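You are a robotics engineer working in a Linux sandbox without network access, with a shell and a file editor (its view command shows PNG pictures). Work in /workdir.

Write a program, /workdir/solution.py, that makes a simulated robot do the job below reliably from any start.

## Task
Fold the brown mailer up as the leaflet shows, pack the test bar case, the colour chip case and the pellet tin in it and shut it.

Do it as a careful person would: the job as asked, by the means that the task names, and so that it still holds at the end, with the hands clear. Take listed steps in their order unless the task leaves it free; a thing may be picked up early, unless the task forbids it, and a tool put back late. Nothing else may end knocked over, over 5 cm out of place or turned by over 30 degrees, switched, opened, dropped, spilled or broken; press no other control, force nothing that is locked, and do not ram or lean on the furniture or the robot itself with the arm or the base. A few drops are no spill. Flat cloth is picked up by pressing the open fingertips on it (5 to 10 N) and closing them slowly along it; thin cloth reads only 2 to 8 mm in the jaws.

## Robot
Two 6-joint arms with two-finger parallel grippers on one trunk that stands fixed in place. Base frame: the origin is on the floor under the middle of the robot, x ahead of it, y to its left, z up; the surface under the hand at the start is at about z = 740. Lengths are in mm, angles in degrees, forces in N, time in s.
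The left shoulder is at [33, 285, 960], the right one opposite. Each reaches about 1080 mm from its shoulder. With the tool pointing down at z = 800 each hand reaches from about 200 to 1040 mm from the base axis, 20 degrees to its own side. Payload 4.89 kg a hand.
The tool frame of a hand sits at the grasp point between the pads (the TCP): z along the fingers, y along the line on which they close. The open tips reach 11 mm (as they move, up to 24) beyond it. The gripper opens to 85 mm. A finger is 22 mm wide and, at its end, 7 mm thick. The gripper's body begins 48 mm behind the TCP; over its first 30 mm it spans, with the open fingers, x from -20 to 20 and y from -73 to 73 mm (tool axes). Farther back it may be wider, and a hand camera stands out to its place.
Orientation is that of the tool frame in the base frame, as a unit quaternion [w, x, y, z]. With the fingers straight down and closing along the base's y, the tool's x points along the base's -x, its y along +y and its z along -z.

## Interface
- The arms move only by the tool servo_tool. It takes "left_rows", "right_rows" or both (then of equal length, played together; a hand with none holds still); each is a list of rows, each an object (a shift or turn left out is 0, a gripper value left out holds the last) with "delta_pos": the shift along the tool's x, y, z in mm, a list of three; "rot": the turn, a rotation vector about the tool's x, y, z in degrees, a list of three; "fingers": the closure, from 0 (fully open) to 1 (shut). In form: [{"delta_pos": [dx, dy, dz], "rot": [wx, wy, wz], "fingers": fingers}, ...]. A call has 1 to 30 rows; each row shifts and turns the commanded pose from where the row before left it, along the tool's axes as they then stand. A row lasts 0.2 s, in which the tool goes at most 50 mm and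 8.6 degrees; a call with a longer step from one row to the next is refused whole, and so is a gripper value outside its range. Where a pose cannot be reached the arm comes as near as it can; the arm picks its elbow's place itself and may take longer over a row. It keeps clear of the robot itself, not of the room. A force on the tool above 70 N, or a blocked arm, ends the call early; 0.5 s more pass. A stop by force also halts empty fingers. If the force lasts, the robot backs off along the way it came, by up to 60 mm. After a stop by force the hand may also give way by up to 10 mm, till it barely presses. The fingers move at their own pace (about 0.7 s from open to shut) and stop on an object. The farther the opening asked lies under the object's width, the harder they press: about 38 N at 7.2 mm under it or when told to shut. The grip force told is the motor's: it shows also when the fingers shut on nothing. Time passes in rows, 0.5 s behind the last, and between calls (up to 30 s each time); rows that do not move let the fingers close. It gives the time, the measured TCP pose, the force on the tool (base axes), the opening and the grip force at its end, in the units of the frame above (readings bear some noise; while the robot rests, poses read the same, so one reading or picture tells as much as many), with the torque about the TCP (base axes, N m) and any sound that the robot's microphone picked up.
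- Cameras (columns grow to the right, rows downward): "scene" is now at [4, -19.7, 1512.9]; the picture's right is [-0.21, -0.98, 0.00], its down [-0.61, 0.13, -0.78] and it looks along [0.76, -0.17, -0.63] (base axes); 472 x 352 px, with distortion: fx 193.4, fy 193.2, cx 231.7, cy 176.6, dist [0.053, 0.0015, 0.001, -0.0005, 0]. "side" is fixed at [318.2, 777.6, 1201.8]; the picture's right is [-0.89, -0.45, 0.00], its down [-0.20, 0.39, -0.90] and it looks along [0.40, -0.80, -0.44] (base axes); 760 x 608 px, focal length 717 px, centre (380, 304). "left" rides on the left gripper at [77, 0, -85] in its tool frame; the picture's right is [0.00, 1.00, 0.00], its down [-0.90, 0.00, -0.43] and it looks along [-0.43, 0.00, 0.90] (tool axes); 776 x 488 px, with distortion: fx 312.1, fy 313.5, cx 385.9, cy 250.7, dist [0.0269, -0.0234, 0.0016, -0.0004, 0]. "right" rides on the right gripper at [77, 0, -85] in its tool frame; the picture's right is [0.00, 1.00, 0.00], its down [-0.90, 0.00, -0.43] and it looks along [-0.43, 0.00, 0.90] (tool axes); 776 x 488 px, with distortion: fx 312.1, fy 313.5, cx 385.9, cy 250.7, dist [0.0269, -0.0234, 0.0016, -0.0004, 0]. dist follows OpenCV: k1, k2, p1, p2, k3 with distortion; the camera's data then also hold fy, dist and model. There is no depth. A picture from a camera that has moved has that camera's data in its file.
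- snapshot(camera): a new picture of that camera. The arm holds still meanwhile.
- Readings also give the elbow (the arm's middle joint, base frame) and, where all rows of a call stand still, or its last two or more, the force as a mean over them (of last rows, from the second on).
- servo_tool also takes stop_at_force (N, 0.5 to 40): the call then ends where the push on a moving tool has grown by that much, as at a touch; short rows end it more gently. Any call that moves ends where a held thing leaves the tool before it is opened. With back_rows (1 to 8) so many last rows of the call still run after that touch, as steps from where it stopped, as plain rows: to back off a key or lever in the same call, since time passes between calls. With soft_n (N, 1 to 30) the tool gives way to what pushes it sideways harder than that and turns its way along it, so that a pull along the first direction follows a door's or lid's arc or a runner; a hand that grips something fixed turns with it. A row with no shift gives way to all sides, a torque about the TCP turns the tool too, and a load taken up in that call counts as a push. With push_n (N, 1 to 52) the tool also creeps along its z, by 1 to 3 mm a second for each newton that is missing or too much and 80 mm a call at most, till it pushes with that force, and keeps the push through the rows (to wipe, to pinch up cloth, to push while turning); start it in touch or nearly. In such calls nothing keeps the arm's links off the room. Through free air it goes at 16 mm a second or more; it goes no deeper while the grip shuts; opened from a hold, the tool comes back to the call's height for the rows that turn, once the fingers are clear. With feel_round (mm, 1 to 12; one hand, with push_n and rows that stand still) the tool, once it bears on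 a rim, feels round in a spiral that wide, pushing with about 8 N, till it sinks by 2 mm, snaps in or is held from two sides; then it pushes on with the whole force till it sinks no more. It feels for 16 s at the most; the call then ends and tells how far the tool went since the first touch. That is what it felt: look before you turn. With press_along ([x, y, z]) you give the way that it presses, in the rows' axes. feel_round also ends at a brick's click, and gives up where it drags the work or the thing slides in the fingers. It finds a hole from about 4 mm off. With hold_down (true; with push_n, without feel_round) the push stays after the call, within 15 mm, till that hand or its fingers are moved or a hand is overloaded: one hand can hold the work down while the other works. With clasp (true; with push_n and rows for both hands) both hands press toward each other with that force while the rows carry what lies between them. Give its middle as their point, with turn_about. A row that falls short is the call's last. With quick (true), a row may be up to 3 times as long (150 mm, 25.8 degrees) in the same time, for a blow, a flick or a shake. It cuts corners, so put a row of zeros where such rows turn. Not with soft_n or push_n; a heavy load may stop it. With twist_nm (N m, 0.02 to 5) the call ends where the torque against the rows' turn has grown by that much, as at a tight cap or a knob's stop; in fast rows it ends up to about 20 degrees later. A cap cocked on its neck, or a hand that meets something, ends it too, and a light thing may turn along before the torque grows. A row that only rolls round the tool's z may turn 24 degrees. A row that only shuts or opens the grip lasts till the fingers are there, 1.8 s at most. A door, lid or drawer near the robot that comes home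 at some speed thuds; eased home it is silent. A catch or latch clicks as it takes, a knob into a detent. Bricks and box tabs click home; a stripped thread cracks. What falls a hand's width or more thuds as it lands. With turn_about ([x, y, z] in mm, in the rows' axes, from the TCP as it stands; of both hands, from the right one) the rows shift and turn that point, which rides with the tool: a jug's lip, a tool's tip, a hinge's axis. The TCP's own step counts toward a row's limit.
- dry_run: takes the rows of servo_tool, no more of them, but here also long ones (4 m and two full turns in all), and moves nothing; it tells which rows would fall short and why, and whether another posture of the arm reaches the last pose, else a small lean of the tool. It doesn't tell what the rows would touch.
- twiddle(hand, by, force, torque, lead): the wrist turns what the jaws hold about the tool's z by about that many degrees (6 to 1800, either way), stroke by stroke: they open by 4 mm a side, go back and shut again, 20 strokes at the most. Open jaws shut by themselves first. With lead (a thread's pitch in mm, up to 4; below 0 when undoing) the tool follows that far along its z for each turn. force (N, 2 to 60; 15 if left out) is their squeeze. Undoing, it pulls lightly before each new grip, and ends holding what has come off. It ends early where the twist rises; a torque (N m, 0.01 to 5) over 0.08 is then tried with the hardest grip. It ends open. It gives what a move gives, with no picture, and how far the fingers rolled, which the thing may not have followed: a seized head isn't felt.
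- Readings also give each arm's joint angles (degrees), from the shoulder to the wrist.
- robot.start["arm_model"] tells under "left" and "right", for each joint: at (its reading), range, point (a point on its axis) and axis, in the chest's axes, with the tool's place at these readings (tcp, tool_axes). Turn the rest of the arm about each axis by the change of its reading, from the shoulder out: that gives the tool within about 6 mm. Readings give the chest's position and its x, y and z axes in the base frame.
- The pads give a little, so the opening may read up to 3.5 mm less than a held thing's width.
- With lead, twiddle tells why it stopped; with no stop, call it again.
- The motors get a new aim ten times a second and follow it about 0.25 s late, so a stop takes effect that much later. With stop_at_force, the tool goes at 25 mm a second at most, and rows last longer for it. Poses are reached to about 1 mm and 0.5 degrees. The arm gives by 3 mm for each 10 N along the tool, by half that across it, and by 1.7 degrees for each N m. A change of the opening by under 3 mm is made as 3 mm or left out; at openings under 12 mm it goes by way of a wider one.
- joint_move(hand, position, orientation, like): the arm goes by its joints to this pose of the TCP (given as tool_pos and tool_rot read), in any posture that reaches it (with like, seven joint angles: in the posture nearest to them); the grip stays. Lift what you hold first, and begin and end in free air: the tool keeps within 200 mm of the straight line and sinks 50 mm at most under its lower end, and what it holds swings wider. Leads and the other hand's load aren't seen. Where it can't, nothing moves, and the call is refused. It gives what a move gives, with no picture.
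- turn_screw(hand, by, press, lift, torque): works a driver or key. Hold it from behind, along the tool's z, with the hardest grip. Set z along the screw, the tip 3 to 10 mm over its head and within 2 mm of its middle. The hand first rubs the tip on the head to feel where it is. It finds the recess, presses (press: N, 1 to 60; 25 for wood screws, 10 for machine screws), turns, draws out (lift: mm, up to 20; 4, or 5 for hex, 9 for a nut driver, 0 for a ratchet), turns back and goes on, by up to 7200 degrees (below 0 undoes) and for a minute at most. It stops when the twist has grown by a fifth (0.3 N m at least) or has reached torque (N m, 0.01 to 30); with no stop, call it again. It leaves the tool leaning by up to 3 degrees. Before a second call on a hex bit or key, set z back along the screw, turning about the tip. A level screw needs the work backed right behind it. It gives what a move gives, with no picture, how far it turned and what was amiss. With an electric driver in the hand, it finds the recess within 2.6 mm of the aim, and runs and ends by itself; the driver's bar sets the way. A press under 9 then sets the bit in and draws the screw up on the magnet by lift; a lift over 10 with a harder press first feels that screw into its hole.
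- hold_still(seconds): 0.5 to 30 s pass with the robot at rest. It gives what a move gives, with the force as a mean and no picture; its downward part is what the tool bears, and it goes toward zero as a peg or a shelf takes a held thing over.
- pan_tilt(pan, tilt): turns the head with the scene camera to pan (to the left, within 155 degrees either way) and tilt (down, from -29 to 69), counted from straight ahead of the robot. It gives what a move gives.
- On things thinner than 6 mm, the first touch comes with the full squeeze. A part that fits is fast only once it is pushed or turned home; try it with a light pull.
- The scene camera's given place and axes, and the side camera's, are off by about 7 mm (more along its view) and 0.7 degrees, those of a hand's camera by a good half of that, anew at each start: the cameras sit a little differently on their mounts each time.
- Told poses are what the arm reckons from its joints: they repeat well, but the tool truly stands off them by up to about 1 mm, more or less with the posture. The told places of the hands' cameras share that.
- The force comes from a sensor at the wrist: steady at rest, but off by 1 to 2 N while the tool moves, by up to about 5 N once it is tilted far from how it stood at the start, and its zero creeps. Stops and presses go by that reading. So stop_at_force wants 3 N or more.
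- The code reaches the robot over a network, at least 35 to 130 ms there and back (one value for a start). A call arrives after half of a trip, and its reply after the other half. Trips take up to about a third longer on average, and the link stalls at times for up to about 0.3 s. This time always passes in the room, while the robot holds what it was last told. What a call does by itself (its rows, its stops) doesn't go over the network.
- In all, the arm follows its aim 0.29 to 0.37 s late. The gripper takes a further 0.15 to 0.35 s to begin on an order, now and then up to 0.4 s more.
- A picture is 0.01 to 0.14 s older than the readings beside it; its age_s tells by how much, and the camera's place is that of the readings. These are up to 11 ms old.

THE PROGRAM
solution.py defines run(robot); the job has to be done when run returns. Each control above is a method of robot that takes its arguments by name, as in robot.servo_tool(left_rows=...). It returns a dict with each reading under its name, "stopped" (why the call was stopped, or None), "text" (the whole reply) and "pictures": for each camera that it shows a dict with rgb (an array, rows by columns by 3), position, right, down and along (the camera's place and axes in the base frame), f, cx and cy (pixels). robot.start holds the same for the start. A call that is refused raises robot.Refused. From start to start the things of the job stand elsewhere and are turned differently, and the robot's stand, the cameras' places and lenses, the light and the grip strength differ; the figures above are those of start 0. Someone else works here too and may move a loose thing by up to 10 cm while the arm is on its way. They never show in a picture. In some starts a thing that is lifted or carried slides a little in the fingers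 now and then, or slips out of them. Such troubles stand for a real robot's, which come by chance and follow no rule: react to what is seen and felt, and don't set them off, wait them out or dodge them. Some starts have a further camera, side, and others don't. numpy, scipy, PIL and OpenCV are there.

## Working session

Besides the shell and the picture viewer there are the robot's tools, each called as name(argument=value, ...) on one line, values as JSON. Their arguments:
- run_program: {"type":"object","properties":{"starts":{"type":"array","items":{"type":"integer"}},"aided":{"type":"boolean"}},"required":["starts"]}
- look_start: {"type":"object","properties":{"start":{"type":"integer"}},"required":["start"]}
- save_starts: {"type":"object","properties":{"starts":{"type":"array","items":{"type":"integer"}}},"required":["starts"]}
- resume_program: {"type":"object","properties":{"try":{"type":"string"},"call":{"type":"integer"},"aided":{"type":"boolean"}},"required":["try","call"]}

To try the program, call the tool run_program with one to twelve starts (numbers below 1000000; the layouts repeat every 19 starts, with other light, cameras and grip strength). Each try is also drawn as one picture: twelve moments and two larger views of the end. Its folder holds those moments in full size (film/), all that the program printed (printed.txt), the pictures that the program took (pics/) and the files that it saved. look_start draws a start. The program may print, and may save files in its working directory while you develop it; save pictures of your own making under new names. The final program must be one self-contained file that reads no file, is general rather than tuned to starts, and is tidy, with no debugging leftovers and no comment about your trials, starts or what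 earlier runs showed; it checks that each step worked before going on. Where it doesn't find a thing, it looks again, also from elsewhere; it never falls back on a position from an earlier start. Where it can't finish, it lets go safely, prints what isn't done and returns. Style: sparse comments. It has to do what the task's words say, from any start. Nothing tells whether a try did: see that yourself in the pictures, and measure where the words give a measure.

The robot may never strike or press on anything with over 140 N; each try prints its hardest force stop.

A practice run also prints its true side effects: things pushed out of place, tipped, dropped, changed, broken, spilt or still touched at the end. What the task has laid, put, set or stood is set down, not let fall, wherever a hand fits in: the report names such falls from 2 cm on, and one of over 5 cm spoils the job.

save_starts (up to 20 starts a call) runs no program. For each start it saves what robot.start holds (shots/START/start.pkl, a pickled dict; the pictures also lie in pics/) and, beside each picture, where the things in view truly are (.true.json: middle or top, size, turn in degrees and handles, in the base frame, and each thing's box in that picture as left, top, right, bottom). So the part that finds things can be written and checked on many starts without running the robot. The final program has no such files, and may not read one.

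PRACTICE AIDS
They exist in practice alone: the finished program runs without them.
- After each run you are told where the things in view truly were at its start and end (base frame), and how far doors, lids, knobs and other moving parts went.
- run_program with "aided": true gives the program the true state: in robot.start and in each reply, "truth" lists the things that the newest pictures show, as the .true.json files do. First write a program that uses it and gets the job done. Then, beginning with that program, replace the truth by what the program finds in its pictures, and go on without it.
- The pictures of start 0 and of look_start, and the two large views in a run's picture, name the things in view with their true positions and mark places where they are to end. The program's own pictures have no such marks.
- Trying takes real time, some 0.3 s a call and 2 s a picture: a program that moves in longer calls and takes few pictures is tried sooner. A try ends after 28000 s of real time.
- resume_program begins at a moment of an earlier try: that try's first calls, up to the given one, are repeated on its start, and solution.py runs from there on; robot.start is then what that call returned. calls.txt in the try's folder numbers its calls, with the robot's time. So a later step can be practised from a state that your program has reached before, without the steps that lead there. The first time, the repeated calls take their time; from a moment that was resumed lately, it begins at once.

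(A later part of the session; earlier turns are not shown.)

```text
truly, parts that move: brown mailer right front ear turns from 90 (shut) to 0 (open) degrees: -0 at the start, -61.2 to 151.3 on the way, 89.5 at the end; brown mailer front wall turns from 90 (shut) to 0 (open) degrees: 0 at the start, 0 to 155.8 on the way, 89.2 at the end; brown mailer right outer wall turns from 90 (shut) to 0 (open) degrees: -0 at the start, -0 to 90.4 on the way, 89.6 at the end; brown mailer left front ear turns from 90 (shut) to 0 (open) degrees: -0 at the start, -61.2 to 149.1 on the way, 89.5 at the end; brown mailer right wall top turns from 90 (shut) to 0 (open) degrees: 0 at the start, -0.2 to 94.5 on the way, 91.6 at the end; brown mailer right inner wall turns from 90 (shut) to 0 (open) degrees: 0 at the start, 0 to 110.3 on the way, 87.8 at the end; brown mailer left inner wall turns from 90 (shut) to 0 (open) degrees: 0 at the start, 0 to 109.5 on the way, 88.1 at the end; brown mailer left lid wing turns from 90 (shut) to 0 (open) degrees: 0 at the start, 0 to 150.9 on the way, 89 at the end
The mailer is folded, packed and shut.

start 104: the program ran to its end; ended at 1088 s after 431 calls; force stops 0; side effects: none; picture: runs/052_start104/film.png
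truly, at the start (base frame, mm): brown mailer middle [630.0, -66.0, 741.0], turned -125.0 degrees; test bar case middle [583.0, 387.0, 749.0], turned 15.0 degrees; brown mailer inside top [634.0, -68.0, 743.0], turned -125.0 degrees; colour chip case middle [690.0, 243.0, 748.0], turned -114.0 degrees; pellet tin middle [568.0, -335.0, 749.0], turned -108.0 degrees; brown mailer right wall top middle [537.0, -202.0, 741.0], turned to 0.0 degrees (shut 90.0, open 0.0); brown mailer right outer wall middle [557.0, -173.0, 741.0], turned to -0.0 degrees (shut 90.0, open 0.0); brown mailer right inner wall middle [517.0, -230.0, 741.0], turned to 0.0 degrees (shut 90.0, open 0.0); brown mailer right back ear middle [634.0, -214.0, 741.0], turned to 0.0 degrees (shut 90.0, open 0.0); brown mailer right front ear middle [491.0, -116.0, 741.0], turned to -0.0 degrees (shut 90.0, open 0.0); brown mailer right lid wing middle [712.0, -256.0, 741.0], turned to 0.0 degrees (shut 90.0, open 0.0); brown mailer back wall middle [703.0, -116.0, 741.0], turned to -0.0 degrees (shut 90.0, open 0.0); brown mailer front wall middle [558.0, -16.0, 741.0], turned to 0.0 degrees (shut 90.0, open 0.0); brown mailer lid middle [774.0, -165.0, 741.0], turned to -0.0 degrees (shut 90.0, open 0.0); brown mailer left front ear middle [627.0, 82.0, 741.0], turned to -0.0 degrees (shut 90.0, open 0.0); brown mailer left inner wall middle [743.0, 98.0, 741.0], turned to 0.0 degrees (shut 90.0, open 0.0)
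truly, at the end (base frame, mm): brown mailer middle [574.0, 0.0, 741.0], turned -92.0 degrees; test bar case middle [579.0, 54.0, 752.0], turned 0.0 degrees; brown mailer inside top [578.0, 0.0, 743.0], turned -92.0 degrees; colour chip case middle [575.0, -50.0, 751.0], turned 177.0 degrees; pellet tin middle [575.0, 4.0, 752.0], turned -152.0 degrees; brown mailer right wall top middle [571.0, -95.0, 804.0], turned to 91.8 degrees (shut 90.0, open 0.0); brown mailer left wall top middle [578.0, 95.0, 804.0], turned to 92.5 degrees (shut 90.0, open 0.0); brown mailer right lid wing middle [572.0, -87.0, 779.0], turned to 89.0 degrees (shut 90.0, open 0.0); brown mailer right back ear middle [602.0, -96.0, 771.0], turned to 89.5 degrees (shut 90.0, open 0.0); brown mailer left lid wing middle [579.0, 87.0, 779.0], turned to 89.0 degrees (shut 90.0, open 0.0); brown mailer right outer wall middle [571.0, -98.0, 773.0], turned to 89.6 degrees (shut 90.0, open 0.0); brown mailer left back ear middle [609.0, 94.0, 771.0], turned to 89.5 degrees (shut 90.0, open 0.0); brown mailer left outer wall middle [578.0, 98.0, 773.0], turned to 89.6 degrees (shut 90.0, open 0.0); brown mailer right inner wall middle [571.0, -91.0, 773.0], turned to 87.5 degrees (shut 90.0, open 0.0); brown mailer left inner wall middle [578.0, 91.0, 773.0], turned to 86.8 degrees (shut 90.0, open 0.0); brown mailer right front ear middle [539.0, -94.0, 772.0], turned to 89.5 degrees (shut 90.0, open 0.0)
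truly, parts that move: brown mailer right wall top turns from 90 (shut) to 0 (open) degrees: 0 at the start, -0.3 to 94.7 on the way, 91.8 at the end; brown mailer right outer wall turns from 90 (shut) to 0 (open) degrees: -0 at the start, -0 to 90.4 on the way, 89.6 at the end; brown mailer right inner wall turns from 90 (shut) to 0 (open) degrees: 0 at the start, 0 to 109.8 on the way, 87.5 at the end; brown mailer right back ear turns from 90 (shut) to 0 (open) degrees: 0 at the start, -45.9 to 150.9 on the way, 89.5 at the end; brown mailer right front ear turns from 90 (shut) to 0 (open) degrees: -0 at the start, -67.4 to 149.5 on the way, 89.5 at the end; brown mailer right lid wing turns from 90 (shut) to 0 (open) degrees: 0 at the start, -11.4 to 152.9 on the way, 89 at the end; brown mailer back wall turns from 90 (shut) to 0 (open) degrees: -0 at the start, -0 to 152.6 on the way, 91.2 at the end; brown mailer front wall turns from 90 (shut) to 0 (open) degrees: 0 at the start, 0 to 157.7 on the way, 89.2 at the end
The mailer is folded, packed and shut.

start 105: the program ran to its end; ended at 972 s after 423 calls; force stops 0; side effects: none; picture: runs/052_start105/film.png
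truly, at the start (base frame, mm): brown mailer middle [499.0, 25.0, 741.0], turned -99.0 degrees; test bar case middle [789.0, 173.0, 749.0], turned 94.0 degrees; brown mailer inside top [503.0, 24.0, 743.0], turned -99.0 degrees; colour chip case middle [566.0, 374.0, 748.0], turned 85.0 degrees; pellet tin middle [780.0, -221.0, 749.0], turned 53.0 degrees; brown mailer right lid wing middle [655.0, -111.0, 741.0], turned to 0.0 degrees (shut 90.0, open 0.0); brown mailer right back ear middle [566.0, -107.0, 741.0], turned to 0.0 degrees (shut 90.0, open 0.0); brown mailer lid middle [672.0, -2.0, 741.0], turned to -0.0 degrees (shut 90.0, open 0.0); brown mailer back wall middle [586.0, 11.0, 741.0], turned to -0.0 degrees (shut 90.0, open 0.0); brown mailer right outer wall middle [479.0, -104.0, 741.0], turned to -0.0 degrees (shut 90.0, open 0.0); brown mailer right wall top middle [474.0, -138.0, 741.0], turned to 0.0 degrees (shut 90.0, open 0.0); brown mailer right inner wall middle [469.0, -172.0, 741.0], turned to 0.0 degrees (shut 90.0, open 0.0); brown mailer tuck flap middle [753.0, -15.0, 741.0], turned to -0.0 degrees (shut 90.0, open 0.0); brown mailer right front ear middle [395.0, -81.0, 741.0], turned to -0.0 degrees (shut 90.0, open 0.0); brown mailer left lid wing middle [689.0, 107.0, 741.0], turned to 0.0 degrees (shut 90.0, open 0.0); brown mailer left back ear middle [603.0, 130.0, 741.0], turned to 0.0 degrees (shut 90.0, open 0.0)
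truly, at the end (base frame, mm): brown mailer middle [545.0, -5.0, 741.0], turned -92.0 degrees; test bar case middle [550.0, 62.0, 752.0], turned 178.0 degrees; brown mailer inside top [549.0, -5.0, 743.0], turned -92.0 degrees; colour chip case middle [546.0, -57.0, 751.0], turned -2.0 degrees; pellet tin middle [525.0, -130.0, 749.0], turned 10.0 degrees; brown mailer right lid wing middle [600.0, -117.0, 860.0], turned to 0.0 degrees (shut 90.0, open 0.0); brown mailer left lid wing middle [606.0, 104.0, 860.0], turned to 0.0 degrees (shut 90.0, open 0.0); brown mailer right wall top middle [542.0, -100.0, 804.0], turned to 93.6 degrees (shut 90.0, open 0.0); brown mailer left wall top middle [547.0, 90.0, 804.0], turned to 92.6 degrees (shut 90.0, open 0.0); brown mailer right front ear middle [510.0, -99.0, 772.0], turned to 89.5 degrees (shut 90.0, open 0.0); brown mailer left front ear middle [516.0, 91.0, 772.0], turned to 89.5 degrees (shut 90.0, open 0.0); brown mailer right outer wall middle [542.0, -104.0, 773.0], turned to 89.6 degrees (shut 90.0, open 0.0); brown mailer left outer wall middle [547.0, 93.0, 773.0], turned to 89.6 degrees (shut 90.0, open 0.0); brown mailer right inner wall middle [542.0, -96.0, 773.0], turned to 85.7 degrees (shut 90.0, open 0.0); brown mailer left inner wall middle [547.0, 86.0, 773.0], turned to 86.8 degrees (shut 90.0, open 0.0); brown mailer right back ear middle [574.0, -101.0, 772.0], turned to 89.5 degrees (shut 90.0, open 0.0)
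truly, parts that move: brown mailer right lid wing turns from 90 (shut) to 0 (open) degrees: 0 at the start, 0 to 1.9 on the way, 0 at the end; brown mailer right back ear turns from 90 (shut) to 0 (open) degrees: 0 at the start, -43.7 to 149.2 on the way, 89.5 at the end; brown mailer lid turns from 90 (shut) to 0 (open) degrees: -0 at the start, -4.2 to 13.9 on the way, -0.2 at the end; brown mailer back wall turns from 90 (shut) to 0 (open) degrees: -0 at the start, -0 to 152 on the way, 89.4 at the end; brown mailer right outer wall turns from 90 (shut) to 0 (open) degrees: -0 at the start, -0 to 90.3 on the way, 89.6 at the end; brown mailer right wall top turns from 90 (shut) to 0 (open) degrees: 0 at the start, -0.2 to 94.9 on the way, 93.6 at the end; brown mailer right inner wall turns from 90 (shut) to 0 (open) degrees: 0 at the start, 0 to 110.6 on the way, 85.7 at the end; brown mailer tuck flap turns from 90 (shut) to 0 (open) degrees: -0 at the start, -0 to 0.4 on the way, 0.3 at the end
pack the test bar case: stopped in row 12 (left hand): the held thing left the tool; the commanded pose is now the measured one
pack the test bar case: stopped in row 4 (left hand): the held thing left the tool; the commanded pose is now the measured one
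pack the pellet tin: stopped in row 7 (right hand): the held thing left the tool; the commanded pose is now the measured one
pack the pellet tin: a finger met something beside the pellet tin
pack the pellet tin: a finger met something beside the pellet tin
pack the pellet tin: a finger met something beside the pellet tin
pack the pellet tin: a finger met something beside the pellet tin
Not done: pack the pellet tin; draw the test bar case in; draw the colour chip case in; bend the left wing; bend the tuck; bend the right wing; shut the lid

start 106: the program ran to its end; ended at 1048 s after 432 calls; force stops 0; side effects: none; picture: runs/052_start106/film.png
truly, at the start (base frame, mm): brown mailer middle [700.0, -6.0, 741.0], turned -33.0 degrees; test bar case middle [592.0, 323.0, 749.0], turned -139.0 degrees; brown mailer inside top [702.0, -3.0, 743.0], turned -33.0 degrees; colour chip case middle [777.0, 376.0, 748.0], turned 120.0 degrees; pellet tin middle [608.0, -422.0, 749.0], turned -77.0 degrees; brown mailer left lid wing middle [704.0, 200.0, 741.0], turned to 0.0 degrees (shut 90.0, open 0.0); brown mailer left back ear middle [647.0, 132.0, 741.0], turned to 0.0 degrees (shut 90.0, open 0.0); brown mailer left inner wall middle [533.0, 103.0, 741.0], turned to 0.0 degrees (shut 90.0, open 0.0); brown mailer left wall top middle [562.0, 84.0, 741.0], turned to 0.0 degrees (shut 90.0, open 0.0); brown mailer tuck flap middle [841.0, 208.0, 741.0], turned to -0.0 degrees (shut 90.0, open 0.0); brown mailer left outer wall middle [591.0, 65.0, 741.0], turned to -0.0 degrees (shut 90.0, open 0.0); brown mailer lid middle [795.0, 139.0, 741.0], turned to -0.0 degrees (shut 90.0, open 0.0); brown mailer front wall middle [651.0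, -80.0, 741.0], turned to 0.0 degrees (shut 90.0, open 0.0); brown mailer left front ear middle [552.0, -13.0, 741.0], turned to -0.0 degrees (shut 90.0, open 0.0); brown mailer back wall middle [748.0, 67.0, 741.0], turned to -0.0 degrees (shut 90.0, open 0.0); brown mailer right front ear middle [752.0, -145.0, 741.0], turned to -0.0 degrees (shut 90.0, open 0.0)
truly, at the end (base frame, mm): brown mailer middle [572.0, -4.0, 741.0], turned -89.0 degrees; test bar case middle [574.0, 49.0, 752.0], turned -178.0 degrees; brown mailer inside top [576.0, -4.0, 743.0], turned -89.0 degrees; colour chip case middle [577.0, -54.0, 751.0], turned -180.0 degrees; pellet tin middle [573.0, -2.0, 752.0], turned -122.0 degrees; brown mailer right wall top middle [574.0, -99.0, 804.0], turned to 92.7 degrees (shut 90.0, open 0.0); brown mailer left wall top middle [570.0, 91.0, 805.0], turned to 87.8 degrees (shut 90.0, open 0.0); brown mailer right lid wing middle [575.0, -91.0, 779.0], turned to 89.5 degrees (shut 90.0, open 0.0); brown mailer right back ear middle [605.0, -99.0, 771.0], turned to 89.5 degrees (shut 90.0, open 0.0); brown mailer right outer wall middle [574.0, -103.0, 773.0], turned to 89.6 degrees (shut 90.0, open 0.0); brown mailer left lid wing middle [571.0, 83.0, 779.0], turned to 89.1 degrees (shut 90.0, open 0.0); brown mailer left back ear middle [600.0, 92.0, 771.0], turned to 89.5 degrees (shut 90.0, open 0.0); brown mailer right inner wall middle [574.0, -96.0, 773.0], turned to 86.7 degrees (shut 90.0, open 0.0); brown mailer left outer wall middle [569.0, 94.0, 773.0], turned to 89.6 degrees (shut 90.0, open 0.0); brown mailer left inner wall middle [570.0, 87.0, 774.0], turned to 91.5 degrees (shut 90.0, open 0.0); brown mailer right front ear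 middle [543.0, -100.0, 772.0], turned to 89.5 degrees (shut 90.0, open 0.0)
truly, parts that move: brown mailer left lid wing turns from 90 (shut) to 0 (open) degrees: 0 at the start, 0 to 150 on the way, 89.1 at the end; brown mailer left back ear turns from 90 (shut) to 0 (open) degrees: 0 at the start, -50.1 to 148.5 on the way, 89.5 at the end; brown mailer left inner wall turns from 90 (shut) to 0 (open) degrees: 0 at the start, 0 to 110.2 on the way, 91.5 at the end; brown mailer left wall top turns from 90 (shut) to 0 (open) degrees: 0 at the start, -1.5 to 98.1 on the way, 87.8 at the end; brown mailer tuck flap turns from 90 (shut) to 0 (open) degrees: -0 at the start, -0 to 116.8 on the way, 88.4 at the end; brown mailer left outer wall turns from 90 (shut) to 0 (open) degrees: -0 at the start, -0.1 to 90.4 on the way, 89.6 at the end; brown mailer lid turns from 90 (shut) to 0 (open) degrees: -0 at the start, -4.4 to 91.2 on the way, 91.2 at the end; brown mailer front wall turns from 90 (shut) to 0 (open) degrees: 0 at the start, -0.1 to 155.7 on the way, 89.2 at the end
make room beside the colour chip case: a finger met something beside the colour chip case
The mailer is folded, packed and shut.

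start 107: the program ran to its end; ended at 1071 s after 441 calls; force stops 0; side effects: none; picture: runs/052_start107/film.png
truly, at the start (base frame, mm): brown mailer middle [705.0, -36.0, 741.0], turned -104.0 degrees; test bar case middle [814.0, 381.0, 749.0], turned 67.0 degrees; brown mailer inside top [709.0, -37.0, 743.0], turned -104.0 degrees; colour chip case middle [954.0, 141.0, 748.0], turned -139.0 degrees; pellet tin middle [790.0, -315.0, 749.0], turned 8.0 degrees; brown mailer left front ear middle [649.0, 101.0, 741.0], turned to -0.0 degrees (shut 90.0, open 0.0); brown mailer left inner wall middle [752.0, 157.0, 741.0], turned to 0.0 degrees (shut 90.0, open 0.0); brown mailer left wall top middle [744.0, 124.0, 741.0], turned to 0.0 degrees (shut 90.0, open 0.0); brown mailer right inner wall middle [658.0, -230.0, 741.0], turned to 0.0 degrees (shut 90.0, open 0.0); brown mailer left outer wall middle [736.0, 90.0, 741.0], turned to -0.0 degrees (shut 90.0, open 0.0); brown mailer right wall top middle [666.0, -196.0, 741.0], turned to 0.0 degrees (shut 90.0, open 0.0); brown mailer right outer wall middle [674.0, -163.0, 741.0], turned to -0.0 degrees (shut 90.0, open 0.0); brown mailer right back ear middle [761.0, -173.0, 741.0], turned to 0.0 degrees (shut 90.0, open 0.0); brown mailer right front ear middle [592.0, -132.0, 741.0], turned to -0.0 degrees (shut 90.0, open 0.0); brown mailer front wall middle [620.0, -16.0, 741.0], turned to 0.0 degrees (shut 90.0, open 0.0); brown mailer left back ear middle [817.0, 60.0, 741.0], turned to 0.0 degrees (shut 90.0, open 0.0)
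truly, at the end (base frame, mm): brown mailer middle [637.0, -1.0, 741.0], turned -91.0 degrees; test bar case middle [642.0, 51.0, 752.0], turned 0.0 degrees; brown mailer inside top [641.0, -1.0, 743.0], turned -91.0 degrees; colour chip case middle [639.0, -50.0, 751.0], turned 179.0 degrees; pellet tin middle [637.0, 1.0, 752.0], turned -36.0 degrees; brown mailer right wall top middle [636.0, -96.0, 804.0], turned to 91.6 degrees (shut 90.0, open 0.0); brown mailer left wall top middle [639.0, 94.0, 804.0], turned to 92.1 degrees (shut 90.0, open 0.0); brown mailer right lid wing middle [637.0, -88.0, 779.0], turned to 89.0 degrees (shut 90.0, open 0.0); brown mailer left lid wing middle [639.0, 86.0, 779.0], turned to 89.0 degrees (shut 90.0, open 0.0); brown mailer right back ear middle [667.0, -97.0, 771.0], turned to 89.5 degrees (shut 90.0, open 0.0); brown mailer left back ear middle [669.0, 94.0, 771.0], turned to 89.5 degrees (shut 90.0, open 0.0); brown mailer right outer wall middle [636.0, -100.0, 773.0], turned to 89.6 degrees (shut 90.0, open 0.0); brown mailer left outer wall middle [639.0, 97.0, 773.0], turned to 89.6 degrees (shut 90.0, open 0.0); brown mailer right inner wall middle [636.0, -92.0, 773.0], turned to 87.7 degrees (shut 90.0, open 0.0); brown mailer left inner wall middle [639.0, 90.0, 773.0], turned to 87.3 degrees (shut 90.0, open 0.0); brown mailer right front ear middle [604.0, -96.0, 772.0], turned to 89.5 degrees (shut 90.0, open 0.0)
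truly, parts that move: brown mailer left front ear turns from 90 (shut) to 0 (open) degrees: -0 at the start, -60.6 to 149.6 on the way, 89.5 at the end; brown mailer left inner wall turns from 90 (shut) to 0 (open) degrees: 0 at the start, 0 to 107.1 on the way, 87.3 at the end; brown mailer left wall top turns from 90 (shut) to 0 (open) degrees: 0 at the start, -1.5 to 98.1 on the way, 92.1 at the end; brown mailer right inner wall turns from 90 (shut) to 0 (open) degrees: 0 at the start, 0 to 109.8 on the way, 87.7 at the end; brown mailer left outer wall turns from 90 (shut) to 0 (open) degrees: -0 at the start, -0 to 90.4 on the way, 89.6 at the end; brown mailer right wall top turns from 90 (shut) to 0 (open) degrees: 0 at the start, -0.2 to 93.8 on the way, 91.6 at the end; brown mailer right outer wall turns from 90 (shut) to 0 (open) degrees: -0 at the start, -0 to 90.4 on the way, 89.6 at the end; brown mailer right back ear turns from 90 (shut) to 0 (open) degrees: 0 at the start, -47.2 to 149.1 on the way, 89.5 at the end
The mailer is folded, packed and shut.

start 108: the program ran to its end; ended at 1081 s after 423 calls; force stops 0; side effects: none; picture: runs/052_start108/film.png
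truly, at the start (base frame, mm): brown mailer middle [659.0, -92.0, 741.0], turned -73.0 degrees; test bar case middle [763.0, 204.0, 749.0], turned -150.0 degrees; brown mailer inside top [663.0, -91.0, 743.0], turned -73.0 degrees; colour chip case middle [602.0, 282.0, 748.0], turned -134.0 degrees; pellet tin middle [715.0, -385.0, 749.0], turned -168.0 degrees; brown mailer left inner wall middle [600.0, 98.0, 741.0], turned to 0.0 degrees (shut 90.0, open 0.0); brown mailer left wall top middle [610.0, 65.0, 741.0], turned to 0.0 degrees (shut 90.0, open 0.0); brown mailer left outer wall middle [620.0, 32.0, 741.0], turned to -0.0 degrees (shut 90.0, open 0.0); brown mailer left back ear middle [706.0, 48.0, 741.0], turned to 0.0 degrees (shut 90.0, open 0.0); brown mailer left front ear middle [541.0, -3.0, 741.0], turned to -0.0 degrees (shut 90.0, open 0.0); brown mailer left lid wing middle [793.0, 65.0, 741.0], turned to 0.0 degrees (shut 90.0, open 0.0); brown mailer right front ear middle [611.0, -232.0, 741.0], turned to -0.0 degrees (shut 90.0, open 0.0); brown mailer front wall middle [575.0, -118.0, 741.0], turned to 0.0 degrees (shut 90.0, open 0.0); brown mailer back wall middle [743.0, -66.0, 741.0], turned to -0.0 degrees (shut 90.0, open 0.0); brown mailer right outer wall middle [697.0, -216.0, 741.0], turned to -0.0 degrees (shut 90.0, open 0.0); brown mailer right wall top middle [707.0, -250.0, 741.0], turned to 0.0 degrees (shut 90.0, open 0.0)
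truly, at the end (base frame, mm): brown mailer middle [624.0, -9.0, 741.0], turned -89.0 degrees; test bar case middle [627.0, 44.0, 752.0], turned -179.0 degrees; brown mailer inside top [628.0, -8.0, 743.0], turned -89.0 degrees; colour chip case middle [629.0, -58.0, 751.0], turned 180.0 degrees; pellet tin middle [623.0, -4.0, 752.0], turned 147.0 degrees; brown mailer right wall top middle [625.0, -104.0, 804.0], turned to 92.4 degrees (shut 90.0, open 0.0); brown mailer left wall top middle [623.0, 87.0, 805.0], turned to 90.4 degrees (shut 90.0, open 0.0); brown mailer right lid wing middle [626.0, -96.0, 779.0], turned to 89.0 degrees (shut 90.0, open 0.0); brown mailer right back ear middle [656.0, -103.0, 771.0], turned to 89.5 degrees (shut 90.0, open 0.0); brown mailer left lid wing middle [624.0, 79.0, 779.0], turned to 89.0 degrees (shut 90.0, open 0.0); brown mailer right outer wall middle [625.0, -107.0, 773.0], turned to 89.6 degrees (shut 90.0, open 0.0); brown mailer left back ear middle [654.0, 87.0, 771.0], turned to 89.5 degrees (shut 90.0, open 0.0); brown mailer left outer wall middle [623.0, 90.0, 773.0], turned to 89.6 degrees (shut 90.0, open 0.0); brown mailer right inner wall middle [625.0, -100.0, 773.0], turned to 86.9 degrees (shut 90.0, open 0.0); brown mailer left inner wall middle [623.0, 83.0, 773.0], turned to 89.0 degrees (shut 90.0, open 0.0); brown mailer right front ear middle [594.0, -104.0, 772.0], turned to 89.5 degrees (shut 90.0, open 0.0)
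truly, parts that move: brown mailer left inner wall turns from 90 (shut) to 0 (open) degrees: 0 at the start, 0 to 110 on the way, 89 at the end; brown mailer left wall top turns from 90 (shut) to 0 (open) degrees: 0 at the start, -1.5 to 98.2 on the way, 90.4 at the end; brown mailer left outer wall turns from 90 (shut) to 0 (open) degrees: -0 at the start, -0.1 to 90.4 on the way, 89.6 at the end; brown mailer left back ear turns from 90 (shut) to 0 (open) degrees: 0 at the start, -46.7 to 149.7 on the way, 89.5 at the end; brown mailer left front ear turns from 90 (shut) to 0 (open) degrees: -0 at the start, -60.7 to 146.3 on the way, 89.5 at the end; brown mailer left lid wing turns from 90 (shut) to 0 (open) degrees: 0 at the start, 0 to 149.6 on the way, 89 at the end; brown mailer right front ear turns from 90 (shut) to 0 (open) degrees: -0 at the start, -60.7 to 151.3 on the way, 89.5 at the end; brown mailer front wall turns from 90 (shut) to 0 (open) degrees: 0 at the start, 0 to 155.6 on the way, 89.2 at the end
The mailer is folded, packed and shut.

start 109: the program ran to its end; ended at 1102 s after 466 calls; force stops 0; side effects: none; picture: runs/052_start109/film.png
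truly, at the start (base frame, mm): brown mailer middle [706.0, 8.0, 741.0], turned -116.0 degrees; test bar case middle [727.0, 291.0, 749.0], turned -134.0 degrees; brown mailer inside top [710.0, 6.0, 743.0], turned -116.0 degrees; colour chip case middle [853.0, 309.0, 748.0], turned -54.0 degrees; pellet tin middle [692.0, -309.0, 749.0], turned -132.0 degrees; brown mailer right inner wall middle [620.0, -172.0, 741.0], turned to 0.0 degrees (shut 90.0, open 0.0); brown mailer right wall top middle [634.0, -141.0, 741.0], turned to 0.0 degrees (shut 90.0, open 0.0); brown mailer right outer wall middle [650.0, -109.0, 741.0], turned to -0.0 degrees (shut 90.0, open 0.0); brown mailer right back ear middle [732.0, -138.0, 741.0], turned to 0.0 degrees (shut 90.0, open 0.0); brown mailer right front ear middle [576.0, -63.0, 741.0], turned to -0.0 degrees (shut 90.0, open 0.0); brown mailer left front ear middle [680.0, 153.0, 741.0], turned to -0.0 degrees (shut 90.0, open 0.0); brown mailer left inner wall middle [793.0, 187.0, 741.0], turned to 0.0 degrees (shut 90.0, open 0.0); brown mailer left wall top middle [778.0, 156.0, 741.0], turned to 0.0 degrees (shut 90.0, open 0.0); brown mailer right lid wing middle [816.0, -168.0, 741.0], turned to 0.0 degrees (shut 90.0, open 0.0); brown mailer left outer wall middle [763.0, 125.0, 741.0], turned to -0.0 degrees (shut 90.0, open 0.0); brown mailer back wall middle [786.0, -31.0, 741.0], turned to -0.0 degrees (shut 90.0, open 0.0)
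truly, at the end (base frame, mm): brown mailer middle [639.0, 1.0, 741.0], turned -91.0 degrees; test bar case middle [643.0, 52.0, 752.0], turned -180.0 degrees; brown mailer inside top [643.0, 1.0, 743.0], turned -91.0 degrees; colour chip case middle [641.0, -48.0, 751.0], turned -2.0 degrees; pellet tin middle [640.0, 4.0, 752.0], turned -160.0 degrees; brown mailer right wall top middle [638.0, -94.0, 804.0], turned to 91.7 degrees (shut 90.0, open 0.0); brown mailer left wall top middle [640.0, 96.0, 804.0], turned to 92.6 degrees (shut 90.0, open 0.0); brown mailer right lid wing middle [639.0, -86.0, 779.0], turned to 89.0 degrees (shut 90.0, open 0.0); brown mailer right back ear middle [669.0, -94.0, 771.0], turned to 89.5 degrees (shut 90.0, open 0.0); brown mailer left lid wing middle [641.0, 88.0, 779.0], turned to 89.0 degrees (shut 90.0, open 0.0); brown mailer right outer wall middle [638.0, -98.0, 773.0], turned to 89.6 degrees (shut 90.0, open 0.0); brown mailer left back ear middle [671.0, 96.0, 771.0], turned to 89.5 degrees (shut 90.0, open 0.0); brown mailer left outer wall middle [641.0, 100.0, 773.0], turned to 89.6 degrees (shut 90.0, open 0.0); brown mailer right inner wall middle [639.0, -90.0, 773.0], turned to 87.6 degrees (shut 90.0, open 0.0); brown mailer left inner wall middle [640.0, 92.0, 773.0], turned to 86.8 degrees (shut 90.0, open 0.0); brown mailer right front ear middle [607.0, -94.0, 772.0], turned to 89.5 degrees (shut 90.0, open 0.0)
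truly, parts that move: brown mailer right inner wall turns from 90 (shut) to 0 (open) degrees: 0 at the start, 0 to 110.3 on the way, 87.6 at the end; brown mailer right wall top turns from 90 (shut) to 0 (open) degrees: 0 at the start, -0.2 to 96.9 on the way, 91.7 at the end; brown mailer right outer wall turns from 90 (shut) to 0 (open) degrees: -0 at the start, -0 to 90.4 on the way, 89.6 at the end; brown mailer right back ear turns from 90 (shut) to 0 (open) degrees: 0 at the start, -46.5 to 147.5 on the way, 89.5 at the end; brown mailer right front ear turns from 90 (shut) to 0 (open) degrees: -0 at the start, -60.2 to 152.7 on the way, 89.5 at the end; brown mailer left front ear turns from 90 (shut) to 0 (open) degrees: -0 at the start, -60.2 to 151.6 on the way, 89.5 at the end; brown mailer left inner wall turns from 90 (shut) to 0 (open) degrees: 0 at the start, 0 to 110.7 on the way, 86.8 at the end; brown mailer left wall top turns from 90 (shut) to 0 (open) degrees: 0 at the start, -1.5 to 99.4 on the way, 92.6 at the end
make room beside the pellet tin: a finger met something beside the pellet tin
The mailer is folded, packed and shut.

start 110: the program ran to its end; ended at 1031 s after 429 calls; force stops 0; side effects: none; picture: runs/052_start110/film.png
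truly, at the start (base frame, mm): brown mailer middle [829.0, -73.0, 741.0], turned 50.0 degrees; test bar case middle [802.0, 292.0, 749.0], turned -46.0 degrees; brown mailer inside top [826.0, -70.0, 743.0], turned 50.0 degrees; colour chip case middle [599.0, 282.0, 748.0], turned 46.0 degrees; pellet tin middle [780.0, -471.0, 749.0], turned -166.0 degrees; brown mailer left lid wing middle [625.0, -44.0, 741.0], turned to 0.0 degrees (shut 90.0, open 0.0); brown mailer left back ear middle [686.0, -108.0, 741.0], turned to 0.0 degrees (shut 90.0, open 0.0); brown mailer left inner wall middle [701.0, -224.0, 741.0], turned to 0.0 degrees (shut 90.0, open 0.0); brown mailer left wall top middle [723.0, -198.0, 741.0], turned to 0.0 degrees (shut 90.0, open 0.0); brown mailer tuck flap middle [633.0, 94.0, 741.0], turned to -0.0 degrees (shut 90.0, open 0.0); brown mailer left outer wall middle [745.0, -172.0, 741.0], turned to -0.0 degrees (shut 90.0, open 0.0); brown mailer right lid wing middle [767.0, 125.0, 741.0], turned to 0.0 degrees (shut 90.0, open 0.0); brown mailer lid middle [696.0, 40.0, 741.0], turned to -0.0 degrees (shut 90.0, open 0.0); brown mailer back wall middle [762.0, -16.0, 741.0], turned to -0.0 degrees (shut 90.0, open 0.0); brown mailer left front ear middle [818.0, -220.0, 741.0], turned to -0.0 degrees (shut 90.0, open 0.0); brown mailer right back ear middle [841.0, 75.0, 741.0], turned to 0.0 degrees (shut 90.0, open 0.0)
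truly, at the end (base frame, mm): brown mailer middle [636.0, -5.0, 741.0], turned -90.0 degrees; test bar case middle [797.0, 378.0, 749.0], turned -45.0 degrees; brown mailer inside top [640.0, -5.0, 743.0], turned -90.0 degrees; colour chip case middle [597.0, 379.0, 748.0], turned 46.0 degrees; pellet tin middle [780.0, -471.0, 749.0], turned -166.0 degrees; brown mailer left inner wall middle [636.0, 158.0, 817.0], turned to 19.0 degrees (shut 90.0, open 0.0); brown mailer right lid wing middle [704.0, -116.0, 859.0], turned to 0.1 degrees (shut 90.0, open 0.0); brown mailer right wall top middle [635.0, -141.0, 795.0], turned to 48.3 degrees (shut 90.0, open 0.0); brown mailer left lid wing middle [705.0, 105.0, 859.0], turned to 0.0 degrees (shut 90.0, open 0.0); brown mailer left wall top middle [636.0, 142.0, 787.0], turned to 0.9 degrees (shut 90.0, open 0.0); brown mailer right inner wall middle [635.0, -111.0, 805.0], turned to 66.3 degrees (shut 90.0, open 0.0); brown mailer right outer wall middle [635.0, -123.0, 766.0], turned to 51.9 degrees (shut 90.0, open 0.0); brown mailer left outer wall middle [636.0, 116.0, 763.0], turned to 43.2 degrees (shut 90.0, open 0.0); brown mailer right front ear middle [602.0, -100.0, 773.0], turned to 88.4 degrees (shut 90.0, open 0.0); brown mailer left front ear middle [603.0, 91.0, 773.0], turned to 86.9 degrees (shut 90.0, open 0.0); brown mailer right back ear middle [670.0, -101.0, 774.0], turned to 86.6 degrees (shut 90.0, open 0.0)
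truly, parts that move: brown mailer left lid wing turns from 90 (shut) to 0 (open) degrees: 0 at the start, 0 to 0.2 on the way, 0 at the end; brown mailer left back ear turns from 90 (shut) to 0 (open) degrees: 0 at the start, -44.1 to 148.1 on the way, 86.5 at the end; brown mailer left inner wall turns from 90 (shut) to 0 (open) degrees: 0 at the start, 0 to 36.5 on the way, 19 at the end; brown mailer left wall top turns from 90 (shut) to 0 (open) degrees: 0 at the start, -1.5 to 8.8 on the way, 0.9 at the end; brown mailer tuck flap turns from 90 (shut) to 0 (open) degrees: -0 at the start, -0.1 to 0.6 on the way, 0.4 at the end; brown mailer left outer wall turns from 90 (shut) to 0 (open) degrees: -0 at the start, -0 to 88 on the way, 43.2 at the end; brown mailer right lid wing turns from 90 (shut) to 0 (open) degrees: 0 at the start, 0 to 3.5 on the way, 0.1 at the end; brown mailer lid turns from 90 (shut) to 0 (open) degrees: -0 at the start, -3.3 to 14.1 on the way, -0.2 at the end
lock the right inner wall: not yet done
lock the right inner wall: not yet done
lock the right inner wall: not yet done
lock the right inner wall: not yet done
lock the right inner wall: not yet done
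Not done: lock the right inner wall; lean the lid back from the right wall; lock the left inner wall; lean the lid back from the left wall; pack the test bar case; pack the colour chip case; pack the pellet tin; draw the test bar case in; draw the colour chip case in; bend the left wing; bend the tuck; bend the right wing; shut the lid

start 111: the program ran to its end; ended at 1084 s after 439 calls; force stops 0; side effects: none; picture: runs/052_start111/film.png
truly, at the start (base frame, mm): brown mailer middle [746.0, -75.0, 741.0], turned -80.0 degrees; test bar case middle [827.0, 257.0, 749.0], turned 159.0 degrees; brown mailer inside top [750.0, -74.0, 743.0], turned -80.0 degrees; colour chip case middle [638.0, 304.0, 748.0], turned 90.0 degrees; pellet tin middle [703.0, -449.0, 749.0], turned -30.0 degrees; brown mailer right front ear middle [682.0, -208.0, 741.0], turned to -0.0 degrees (shut 90.0, open 0.0); brown mailer front wall middle [660.0, -90.0, 741.0], turned to 0.0 degrees (shut 90.0, open 0.0); brown mailer left inner wall middle [711.0, 121.0, 741.0], turned to 0.0 degrees (shut 90.0, open 0.0); brown mailer right outer wall middle [769.0, -203.0, 741.0], turned to -0.0 degrees (shut 90.0, open 0.0); brown mailer right wall top middle [775.0, -237.0, 741.0], turned to 0.0 degrees (shut 90.0, open 0.0); brown mailer left wall top middle [717.0, 88.0, 741.0], turned to 0.0 degrees (shut 90.0, open 0.0); brown mailer right inner wall middle [781.0, -271.0, 741.0], turned to 0.0 degrees (shut 90.0, open 0.0); brown mailer left front ear middle [640.0, 28.0, 741.0], turned to -0.0 degrees (shut 90.0, open 0.0); brown mailer left outer wall middle [724.0, 53.0, 741.0], turned to -0.0 degrees (shut 90.0, open 0.0); brown mailer left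 back ear middle [811.0, 59.0, 741.0], turned to 0.0 degrees (shut 90.0, open 0.0); brown mailer right back ear middle [853.0, -178.0, 741.0], turned to 0.0 degrees (shut 90.0, open 0.0)
truly, at the end (base frame, mm): brown mailer middle [638.0, 0.0, 741.0], turned -91.0 degrees; test bar case middle [642.0, 51.0, 752.0], turned -179.0 degrees; brown mailer inside top [642.0, 0.0, 743.0], turned -91.0 degrees; colour chip case middle [640.0, -50.0, 751.0], turned 179.0 degrees; pellet tin middle [637.0, 4.0, 752.0], turned -76.0 degrees; brown mailer right wall top middle [636.0, -95.0, 804.0], turned to 92.1 degrees (shut 90.0, open 0.0); brown mailer left wall top middle [639.0, 95.0, 804.0], turned to 92.7 degrees (shut 90.0, open 0.0); brown mailer right lid wing middle [637.0, -87.0, 779.0], turned to 89.0 degrees (shut 90.0, open 0.0); brown mailer right back ear middle [667.0, -96.0, 771.0], turned to 89.5 degrees (shut 90.0, open 0.0); brown mailer right outer wall middle [636.0, -98.0, 773.0], turned to 89.6 degrees (shut 90.0, open 0.0); brown mailer left lid wing middle [640.0, 87.0, 779.0], turned to 90.1 degrees (shut 90.0, open 0.0); brown mailer left back ear middle [670.0, 95.0, 771.0], turned to 89.5 degrees (shut 90.0, open 0.0); brown mailer right inner wall middle [636.0, -91.0, 773.0], turned to 87.3 degrees (shut 90.0, open 0.0); brown mailer left outer wall middle [639.0, 99.0, 773.0], turned to 89.6 degrees (shut 90.0, open 0.0); brown mailer left inner wall middle [639.0, 91.0, 773.0], turned to 86.7 degrees (shut 90.0, open 0.0); brown mailer right front ear middle [604.0, -95.0, 772.0], turned to 89.5 degrees (shut 90.0, open 0.0)
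truly, parts that move: brown mailer right front ear turns from 90 (shut) to 0 (open) degrees: -0 at the start, -62.1 to 150.8 on the way, 89.5 at the end; brown mailer front wall turns from 90 (shut) to 0 (open) degrees: 0 at the start, 0 to 156 on the way, 89.2 at the end; brown mailer left inner wall turns from 90 (shut) to 0 (open) degrees: 0 at the start, 0 to 106.9 on the way, 86.7 at the end; brown mailer right outer wall turns from 90 (shut) to 0 (open) degrees: -0 at the start, -0 to 90.4 on the way, 89.6 at the end; brown mailer right wall top turns from 90 (shut) to 0 (open) degrees: 0 at the start, -0.3 to 96.4 on the way, 92.1 at the end; brown mailer left wall top turns from 90 (shut) to 0 (open) degrees: 0 at the start, -1.5 to 98.1 on the way, 92.7 at the end; brown mailer right inner wall turns from 90 (shut) to 0 (open) degrees: 0 at the start, 0 to 110 on the way, 87.3 at the end; brown mailer left front ear turns from 90 (shut) to 0 (open) degrees: -0 at the start, -62.1 to 148 on the way, 89.5 at the end
The mailer is folded, packed and shut.

start 112: the program ran to its end; ended at 1069 s after 444 calls; force stops 0; side effects: none; picture: runs/052_start112/film.png
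truly, at the start (base frame, mm): brown mailer middle [692.0, 96.0, 741.0], turned -87.0 degrees; test bar case middle [657.0, 530.0, 749.0], turned -84.0 degrees; brown mailer inside top [696.0, 96.0, 743.0], turned -87.0 degrees; colour chip case middle [756.0, 425.0, 748.0], turned -138.0 degrees; pellet tin middle [627.0, -189.0, 749.0], turned 15.0 degrees; brown mailer right front ear middle [613.0, -29.0, 741.0], turned to -0.0 degrees (shut 90.0, open 0.0); brown mailer right wall top middle [702.0, -68.0, 741.0], turned to 0.0 degrees (shut 90.0, open 0.0); brown mailer right inner wall middle [704.0, -103.0, 741.0], turned to 0.0 degrees (shut 90.0, open 0.0); brown mailer right outer wall middle [700.0, -34.0, 741.0], turned to -0.0 degrees (shut 90.0, open 0.0); brown mailer left inner wall middle [680.0, 295.0, 741.0], turned to 0.0 degrees (shut 90.0, open 0.0); brown mailer left front ear middle [598.0, 211.0, 741.0], turned to -0.0 degrees (shut 90.0, open 0.0); brown mailer right back ear middle [786.0, -19.0, 741.0], turned to 0.0 degrees (shut 90.0, open 0.0); brown mailer left wall top middle [682.0, 261.0, 741.0], turned to 0.0 degrees (shut 90.0, open 0.0); brown mailer front wall middle [604.0, 91.0, 741.0], turned to 0.0 degrees (shut 90.0, open 0.0); brown mailer left outer wall middle [684.0, 226.0, 741.0], turned to -0.0 degrees (shut 90.0, open 0.0); brown mailer back wall middle [780.0, 101.0, 741.0], turned to -0.0 degrees (shut 90.0, open 0.0)
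truly, at the end (base frame, mm): brown mailer middle [615.0, 0.0, 741.0], turned -89.0 degrees; test bar case middle [618.0, 51.0, 752.0], turned 2.0 degrees; brown mailer inside top [619.0, 0.0, 743.0], turned -89.0 degrees; colour chip case middle [618.0, -51.0, 751.0], turned 179.0 degrees; pellet tin middle [614.0, 2.0, 752.0], turned -29.0 degrees; brown mailer left wall top middle [614.0, 95.0, 804.0], turned to 91.8 degrees (shut 90.0, open 0.0); brown mailer right wall top middle [616.0, -96.0, 804.0], turned to 91.6 degrees (shut 90.0, open 0.0); brown mailer left lid wing middle [615.0, 87.0, 779.0], turned to 89.1 degrees (shut 90.0, open 0.0); brown mailer right lid wing middle [617.0, -88.0, 779.0], turned to 89.0 degrees (shut 90.0, open 0.0); brown mailer left back ear middle [644.0, 95.0, 771.0], turned to 89.5 degrees (shut 90.0, open 0.0); brown mailer right back ear middle [647.0, -95.0, 771.0], turned to 89.5 degrees (shut 90.0, open 0.0); brown mailer left outer wall middle [613.0, 98.0, 773.0], turned to 89.6 degrees (shut 90.0, open 0.0); brown mailer right outer wall middle [616.0, -99.0, 773.0], turned to 89.6 degrees (shut 90.0, open 0.0); brown mailer left inner wall middle [614.0, 91.0, 773.0], turned to 87.5 degrees (shut 90.0, open 0.0); brown mailer right inner wall middle [616.0, -92.0, 773.0], turned to 87.7 degrees (shut 90.0, open 0.0); brown mailer left front ear middle [582.0, 94.0, 772.0], turned to 89.5 degrees (shut 90.0, open 0.0)
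truly, parts that move: brown mailer right front ear turns from 90 (shut) to 0 (open) degrees: -0 at the start, -60.7 to 152.4 on the way, 89.5 at the end; brown mailer right wall top turns from 90 (shut) to 0 (open) degrees: 0 at the start, -0.2 to 94.5 on the way, 91.6 at the end; brown mailer right inner wall turns from 90 (shut) to 0 (open) degrees: 0 at the start, 0 to 110.4 on the way, 87.7 at the end; brown mailer right outer wall turns from 90 (shut) to 0 (open) degrees: -0 at the start, -0 to 90.4 on the way, 89.6 at the end; brown mailer left inner wall turns from 90 (shut) to 0 (open) degrees: 0 at the start, 0 to 109.9 on the way, 87.5 at the end; brown mailer left front ear turns from 90 (shut) to 0 (open) degrees: -0 at the start, -60.7 to 152.6 on the way, 89.5 at the end; brown mailer right back ear turns from 90 (shut) to 0 (open) degrees: 0 at the start, -44.6 to 147 on the way, 89.5 at the end; brown mailer left wall top turns from 90 (shut) to 0 (open) degrees: 0 at the start, -1.5 to 98.1 on the way, 91.8 at the end
lift the lid off the table: not yet done
The mailer is folded, packed and shut.
```

```bash
cd /workdir; ./B until='lock the left inner wall'
```

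```text
(no output)
```

run_program(starts=[110], aided=true)

```text
start 110: the program ran to its end; ended at 691 s after 287 calls; force stops 0; side effects: parcel is still touched; picture: runs/053_start110/film.png
truly, at the start (base frame, mm): brown mailer middle [829.0, -73.0, 741.0], turned 50.0 degrees; test bar case middle [802.0, 292.0, 749.0], turned -46.0 degrees; brown mailer inside top [826.0, -70.0, 743.0], turned 50.0 degrees; colour chip case middle [599.0, 282.0, 748.0], turned 46.0 degrees; pellet tin middle [780.0, -471.0, 749.0], turned -166.0 degrees; brown mailer left lid wing middle [625.0, -44.0, 741.0], turned to 0.0 degrees (shut 90.0, open 0.0); brown mailer left back ear middle [686.0, -108.0, 741.0], turned to 0.0 degrees (shut 90.0, open 0.0); brown mailer left inner wall middle [701.0, -224.0, 741.0], turned to 0.0 degrees (shut 90.0, open 0.0); brown mailer left wall top middle [723.0, -198.0, 741.0], turned to 0.0 degrees (shut 90.0, open 0.0); brown mailer tuck flap middle [633.0, 94.0, 741.0], turned to -0.0 degrees (shut 90.0, open 0.0); brown mailer left outer wall middle [745.0, -172.0, 741.0], turned to -0.0 degrees (shut 90.0, open 0.0); brown mailer right lid wing middle [767.0, 125.0, 741.0], turned to 0.0 degrees (shut 90.0, open 0.0); brown mailer lid middle [696.0, 40.0, 741.0], turned to -0.0 degrees (shut 90.0, open 0.0); brown mailer back wall middle [762.0, -16.0, 741.0], turned to -0.0 degrees (shut 90.0, open 0.0); brown mailer left front ear middle [818.0, -220.0, 741.0], turned to -0.0 degrees (shut 90.0, open 0.0); brown mailer right back ear middle [841.0, 75.0, 741.0], turned to 0.0 degrees (shut 90.0, open 0.0)
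truly, at the end (base frame, mm): brown mailer middle [637.0, -3.0, 741.0], turned -90.0 degrees; test bar case middle [798.0, 378.0, 749.0], turned -45.0 degrees; brown mailer inside top [641.0, -3.0, 743.0], turned -90.0 degrees; colour chip case middle [596.0, 378.0, 748.0], turned 46.0 degrees; pellet tin middle [780.0, -471.0, 749.0], turned -166.0 degrees; brown mailer front wall middle [580.0, -3.0, 773.0], turned to 88.1 degrees (shut 90.0, open 0.0); brown mailer left front ear middle [605.0, 94.0, 772.0], turned to 86.2 degrees (shut 90.0, open 0.0); brown mailer left back ear middle [670.0, 93.0, 772.0], turned to 87.9 degrees (shut 90.0, open 0.0); brown mailer back wall middle [695.0, -3.0, 773.0], turned to 88.0 degrees (shut 90.0, open 0.0); brown mailer left outer wall middle [638.0, 118.0, 764.0], turned to 44.2 degrees (shut 90.0, open 0.0); brown mailer left wall top middle [638.0, 143.0, 788.0], turned to 1.2 degrees (shut 90.0, open 0.0); brown mailer lid middle [698.0, -3.0, 859.0], turned to -0.1 degrees (shut 90.0, open 0.0); brown mailer right inner wall middle [636.0, -94.0, 773.0], turned to 86.0 degrees (shut 90.0, open 0.0); brown mailer right front ear middle [604.0, -98.0, 772.0], turned to 89.5 degrees (shut 90.0, open 0.0); brown mailer right outer wall middle [636.0, -102.0, 773.0], turned to 89.6 degrees (shut 90.0, open 0.0); brown mailer right wall top middle [636.0, -98.0, 804.0], turned to 93.3 degrees (shut 90.0, open 0.0)
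truly, parts that move: brown mailer left lid wing turns from 90 (shut) to 0 (open) degrees: 0 at the start, -0.1 to 0.1 on the way, 0 at the end; brown mailer left back ear turns from 90 (shut) to 0 (open) degrees: 0 at the start, -42.8 to 149.7 on the way, 87.9 at the end; brown mailer left inner wall turns from 90 (shut) to 0 (open) degrees: 0 at the start, 0 to 37.1 on the way, 19.1 at the end; brown mailer left wall top turns from 90 (shut) to 0 (open) degrees: 0 at the start, -1.5 to 8.9 on the way, 1.2 at the end; brown mailer tuck flap turns from 90 (shut) to 0 (open) degrees: -0 at the start, -0.1 to 0.5 on the way, 0.4 at the end; brown mailer left outer wall turns from 90 (shut) to 0 (open) degrees: -0 at the start, -0.1 to 88.3 on the way, 44.2 at the end; brown mailer right lid wing turns from 90 (shut) to 0 (open) degrees: 0 at the start, 0 to 3.6 on the way, 0.1 at the end; brown mailer lid turns from 90 (shut) to 0 (open) degrees: -0 at the start, -3.1 to 14.9 on the way, -0.1 at the end
```

```bash
cd /workdir; grep "cal \|^  z" runs/053*/log.txt; sed -n '/STEP raise the right wall/,$p' runs/053*/log.txt | grep -v "servo t=[0-9]* l:" | cut -c1-150 | head -120
```

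```text
  cal #16 q=1.00 at=[829.8 -71.5  49.8] err=[ 0.8  0.5 -0.2] 
  z 739.6519140639246 [-1.1  0.1 -2.9 -0.3  0.2  0.2] [ 1.4  0.6  2.2  0.2  0.2 -0. ]
STEP raise the right wall call 250 t=597
   c 251 servo t=600 r:[ 34.5 -26.5 116.9] F=[-0.3 -0.  -0.6] o=0.0 
   c 252 servo t=603 r:[269.9 -48.1 232.4] F=[-0.8 -0.  -0.2] o=40.0 
   c 257 servo t=620 r:[175.9  52.6 287.1] F=[ 0.2 -0.6 -0.6] o=85.2 
  look #258 q=0.77 at=[634.4  -1.3 -90.2] err=[-0.6  0.7 -0.2] 
   c 259 servo t=622 r:[269.4 -49.6 232.6] F=[-0.3 -0.   0.5] o=40.0 
   c 260 servo t=624 r:[195.6   0.1  20.4] F=[-0.2 -0.1  0. ] o=85.2  right inner=0 right top=-0 right wall=0
   c 261 servo t=626 r:[195.4  -0.2  14.1] F=[-0.2 -0.9  1.4] o=85.2 touch right inner=0 right top=-0 right wall=0
   c 262 servo t=628 r:[195.    0.5  14.5] F=[0.7 0.1 2.1] o=85.2  right inner=0 right top=-0 right wall=0
   c 263 servo t=630 r:[188.3   0.1  14.5] F=[ 0.2 -0.4  0.6] o=85.2  right inner=0 right top=-0 right wall=0
   c 264 servo t=631 r:[187.8   0.4  14.2] F=[ 8.4 -2.   0.3] o=85.2  right inner=0 right top=-0 right wall=0
   c 265 servo t=636 r:[168.3  -4.1  77.9] F=[ 1.3 -0.1 -0.7] o=85.2  right inner=37 right top=8 right wall=7
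   c 266 servo t=639 r:[238.1  -3.9  87.5] F=[-1.2 -0.2 -0.7] o=85.2  right inner=18 right top=0
   c 267 servo t=640 r:[215.3   0.3  43.1] F=[-0.5 -0.4 -0.3] o=85.2  right inner=18 right top=0 right wall=0
   c 268 servo t=643 r:[188.6  -0.2  50.8] F=[ 0.6  0.2 -0.5] o=85.2  right inner=21 right top=2 right wall=2
   c 269 servo t=648 r:[ 42.2  -0.1 143.4] F=[ 0.9  0.7 -0.3] o=85.2  right inner=33 right top=8
   c 270 servo t=652 r:[192.    0.6 147.7] F=[-0.4 -0.1 -0.8] o=85.2  right inner=19 right top=1
   c 271 servo t=655 r:[179.2  52.1 288.5] F=[-0.1 -0.1 -0.2] o=84.8 
  look #272 q=0.73 at=[635.5  -1.5 -90.2] err=[-0.5  1.5 -0.2] RW=45 RT=-0 RI=19
STEP lock the right inner wall call 272 t=655
   c 273 servo t=657 r:[270.1 -49.6 232.3] F=[-0.2  0.1  0.1] o=40.4 
   c 274 servo t=660 r:[216.7 -13.9  67.7] F=[ 0.3  0.1 -0.3] o=19.6  right inner=19 right top=1 right wall=46
   c 275 servo t=663 r:[121.1 -13.8 100.8] F=[ 0.8 -0.1 -0.7] o=19.6  right inner=20 right top=3 right wall=89
   c 276 servo t=669 r:[ 89.9 -14.   43.5] F=[-1.  -1.1  1.3] o=34.8  right wall=90 right inner=57 right top=92
   c 277 servo t=672 r:[ 95.9 -13.9  50.4] F=[-0.   1.1 -5.8] o=10.8  right inner=109 right top=70 right wall=90
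   c 278 servo t=675 r:[ 96.1 -13.8  50.9] F=[ 1.7  3.1 -4.6] o=9.2  right inner=110 right top=70 right wall=90
   c 279 servo t=678 r:[ 95.9 -13.7  50.8] F=[ 3.2 -8.7 26.8] o=9.2  right inner=110 right top=71 right wall=90
   c 280 servo t=680 r:[ 96.  -14.   43.7] F=[-0.6 -0.1  0.1] o=34.1  right inner=107 right wall=90 right top=72
   c 281 servo t=681 r:[ 96.  -13.8 128.2] F=[ 0.2 -1.  -0.5] o=34.1  right top=72 right inner=107 right wall=90
   c 282 servo t=682 r:[95.  -3.4 99.2] F=[ 0.  -0.2 -0.1] o=0.0  right top=72 right inner=107 right wall=90
  SOUND 283 click, click
   c 283 servo t=685 r:[94.  -2.9 90.2] F=[-0.8 -3.6 27.7] o=0.0  right top=94 right inner=86 right wall=90
   c 284 servo t=686 r:[ 95.1  -3.5 131.9] F=[-0.4 -0.3 -0.7] o=0.0  right top=93 right inner=86 right wall=90
   c 285 servo t=688 r:[150.2 -20.4 173.5] F=[-0.1 -0.1  0.1] o=0.0  right top=93 right inner=86
   c 286 servo t=691 r:[177.   51.2 287.3] F=[ 0.4 -0.2 -0.3] o=85.2  right inner=86 right wall=90 right top=93
  look #287 q=0.76 at=[636.7  -1.7 -90.2] err=[-0.3  1.3 -0.2] RW=89/90 RT=90/93 RI=90/86
STEP lean the lid back from the right wall call 287 t=691
STEP lock the left inner wall call 287 t=691
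END t=691 real=1345
```

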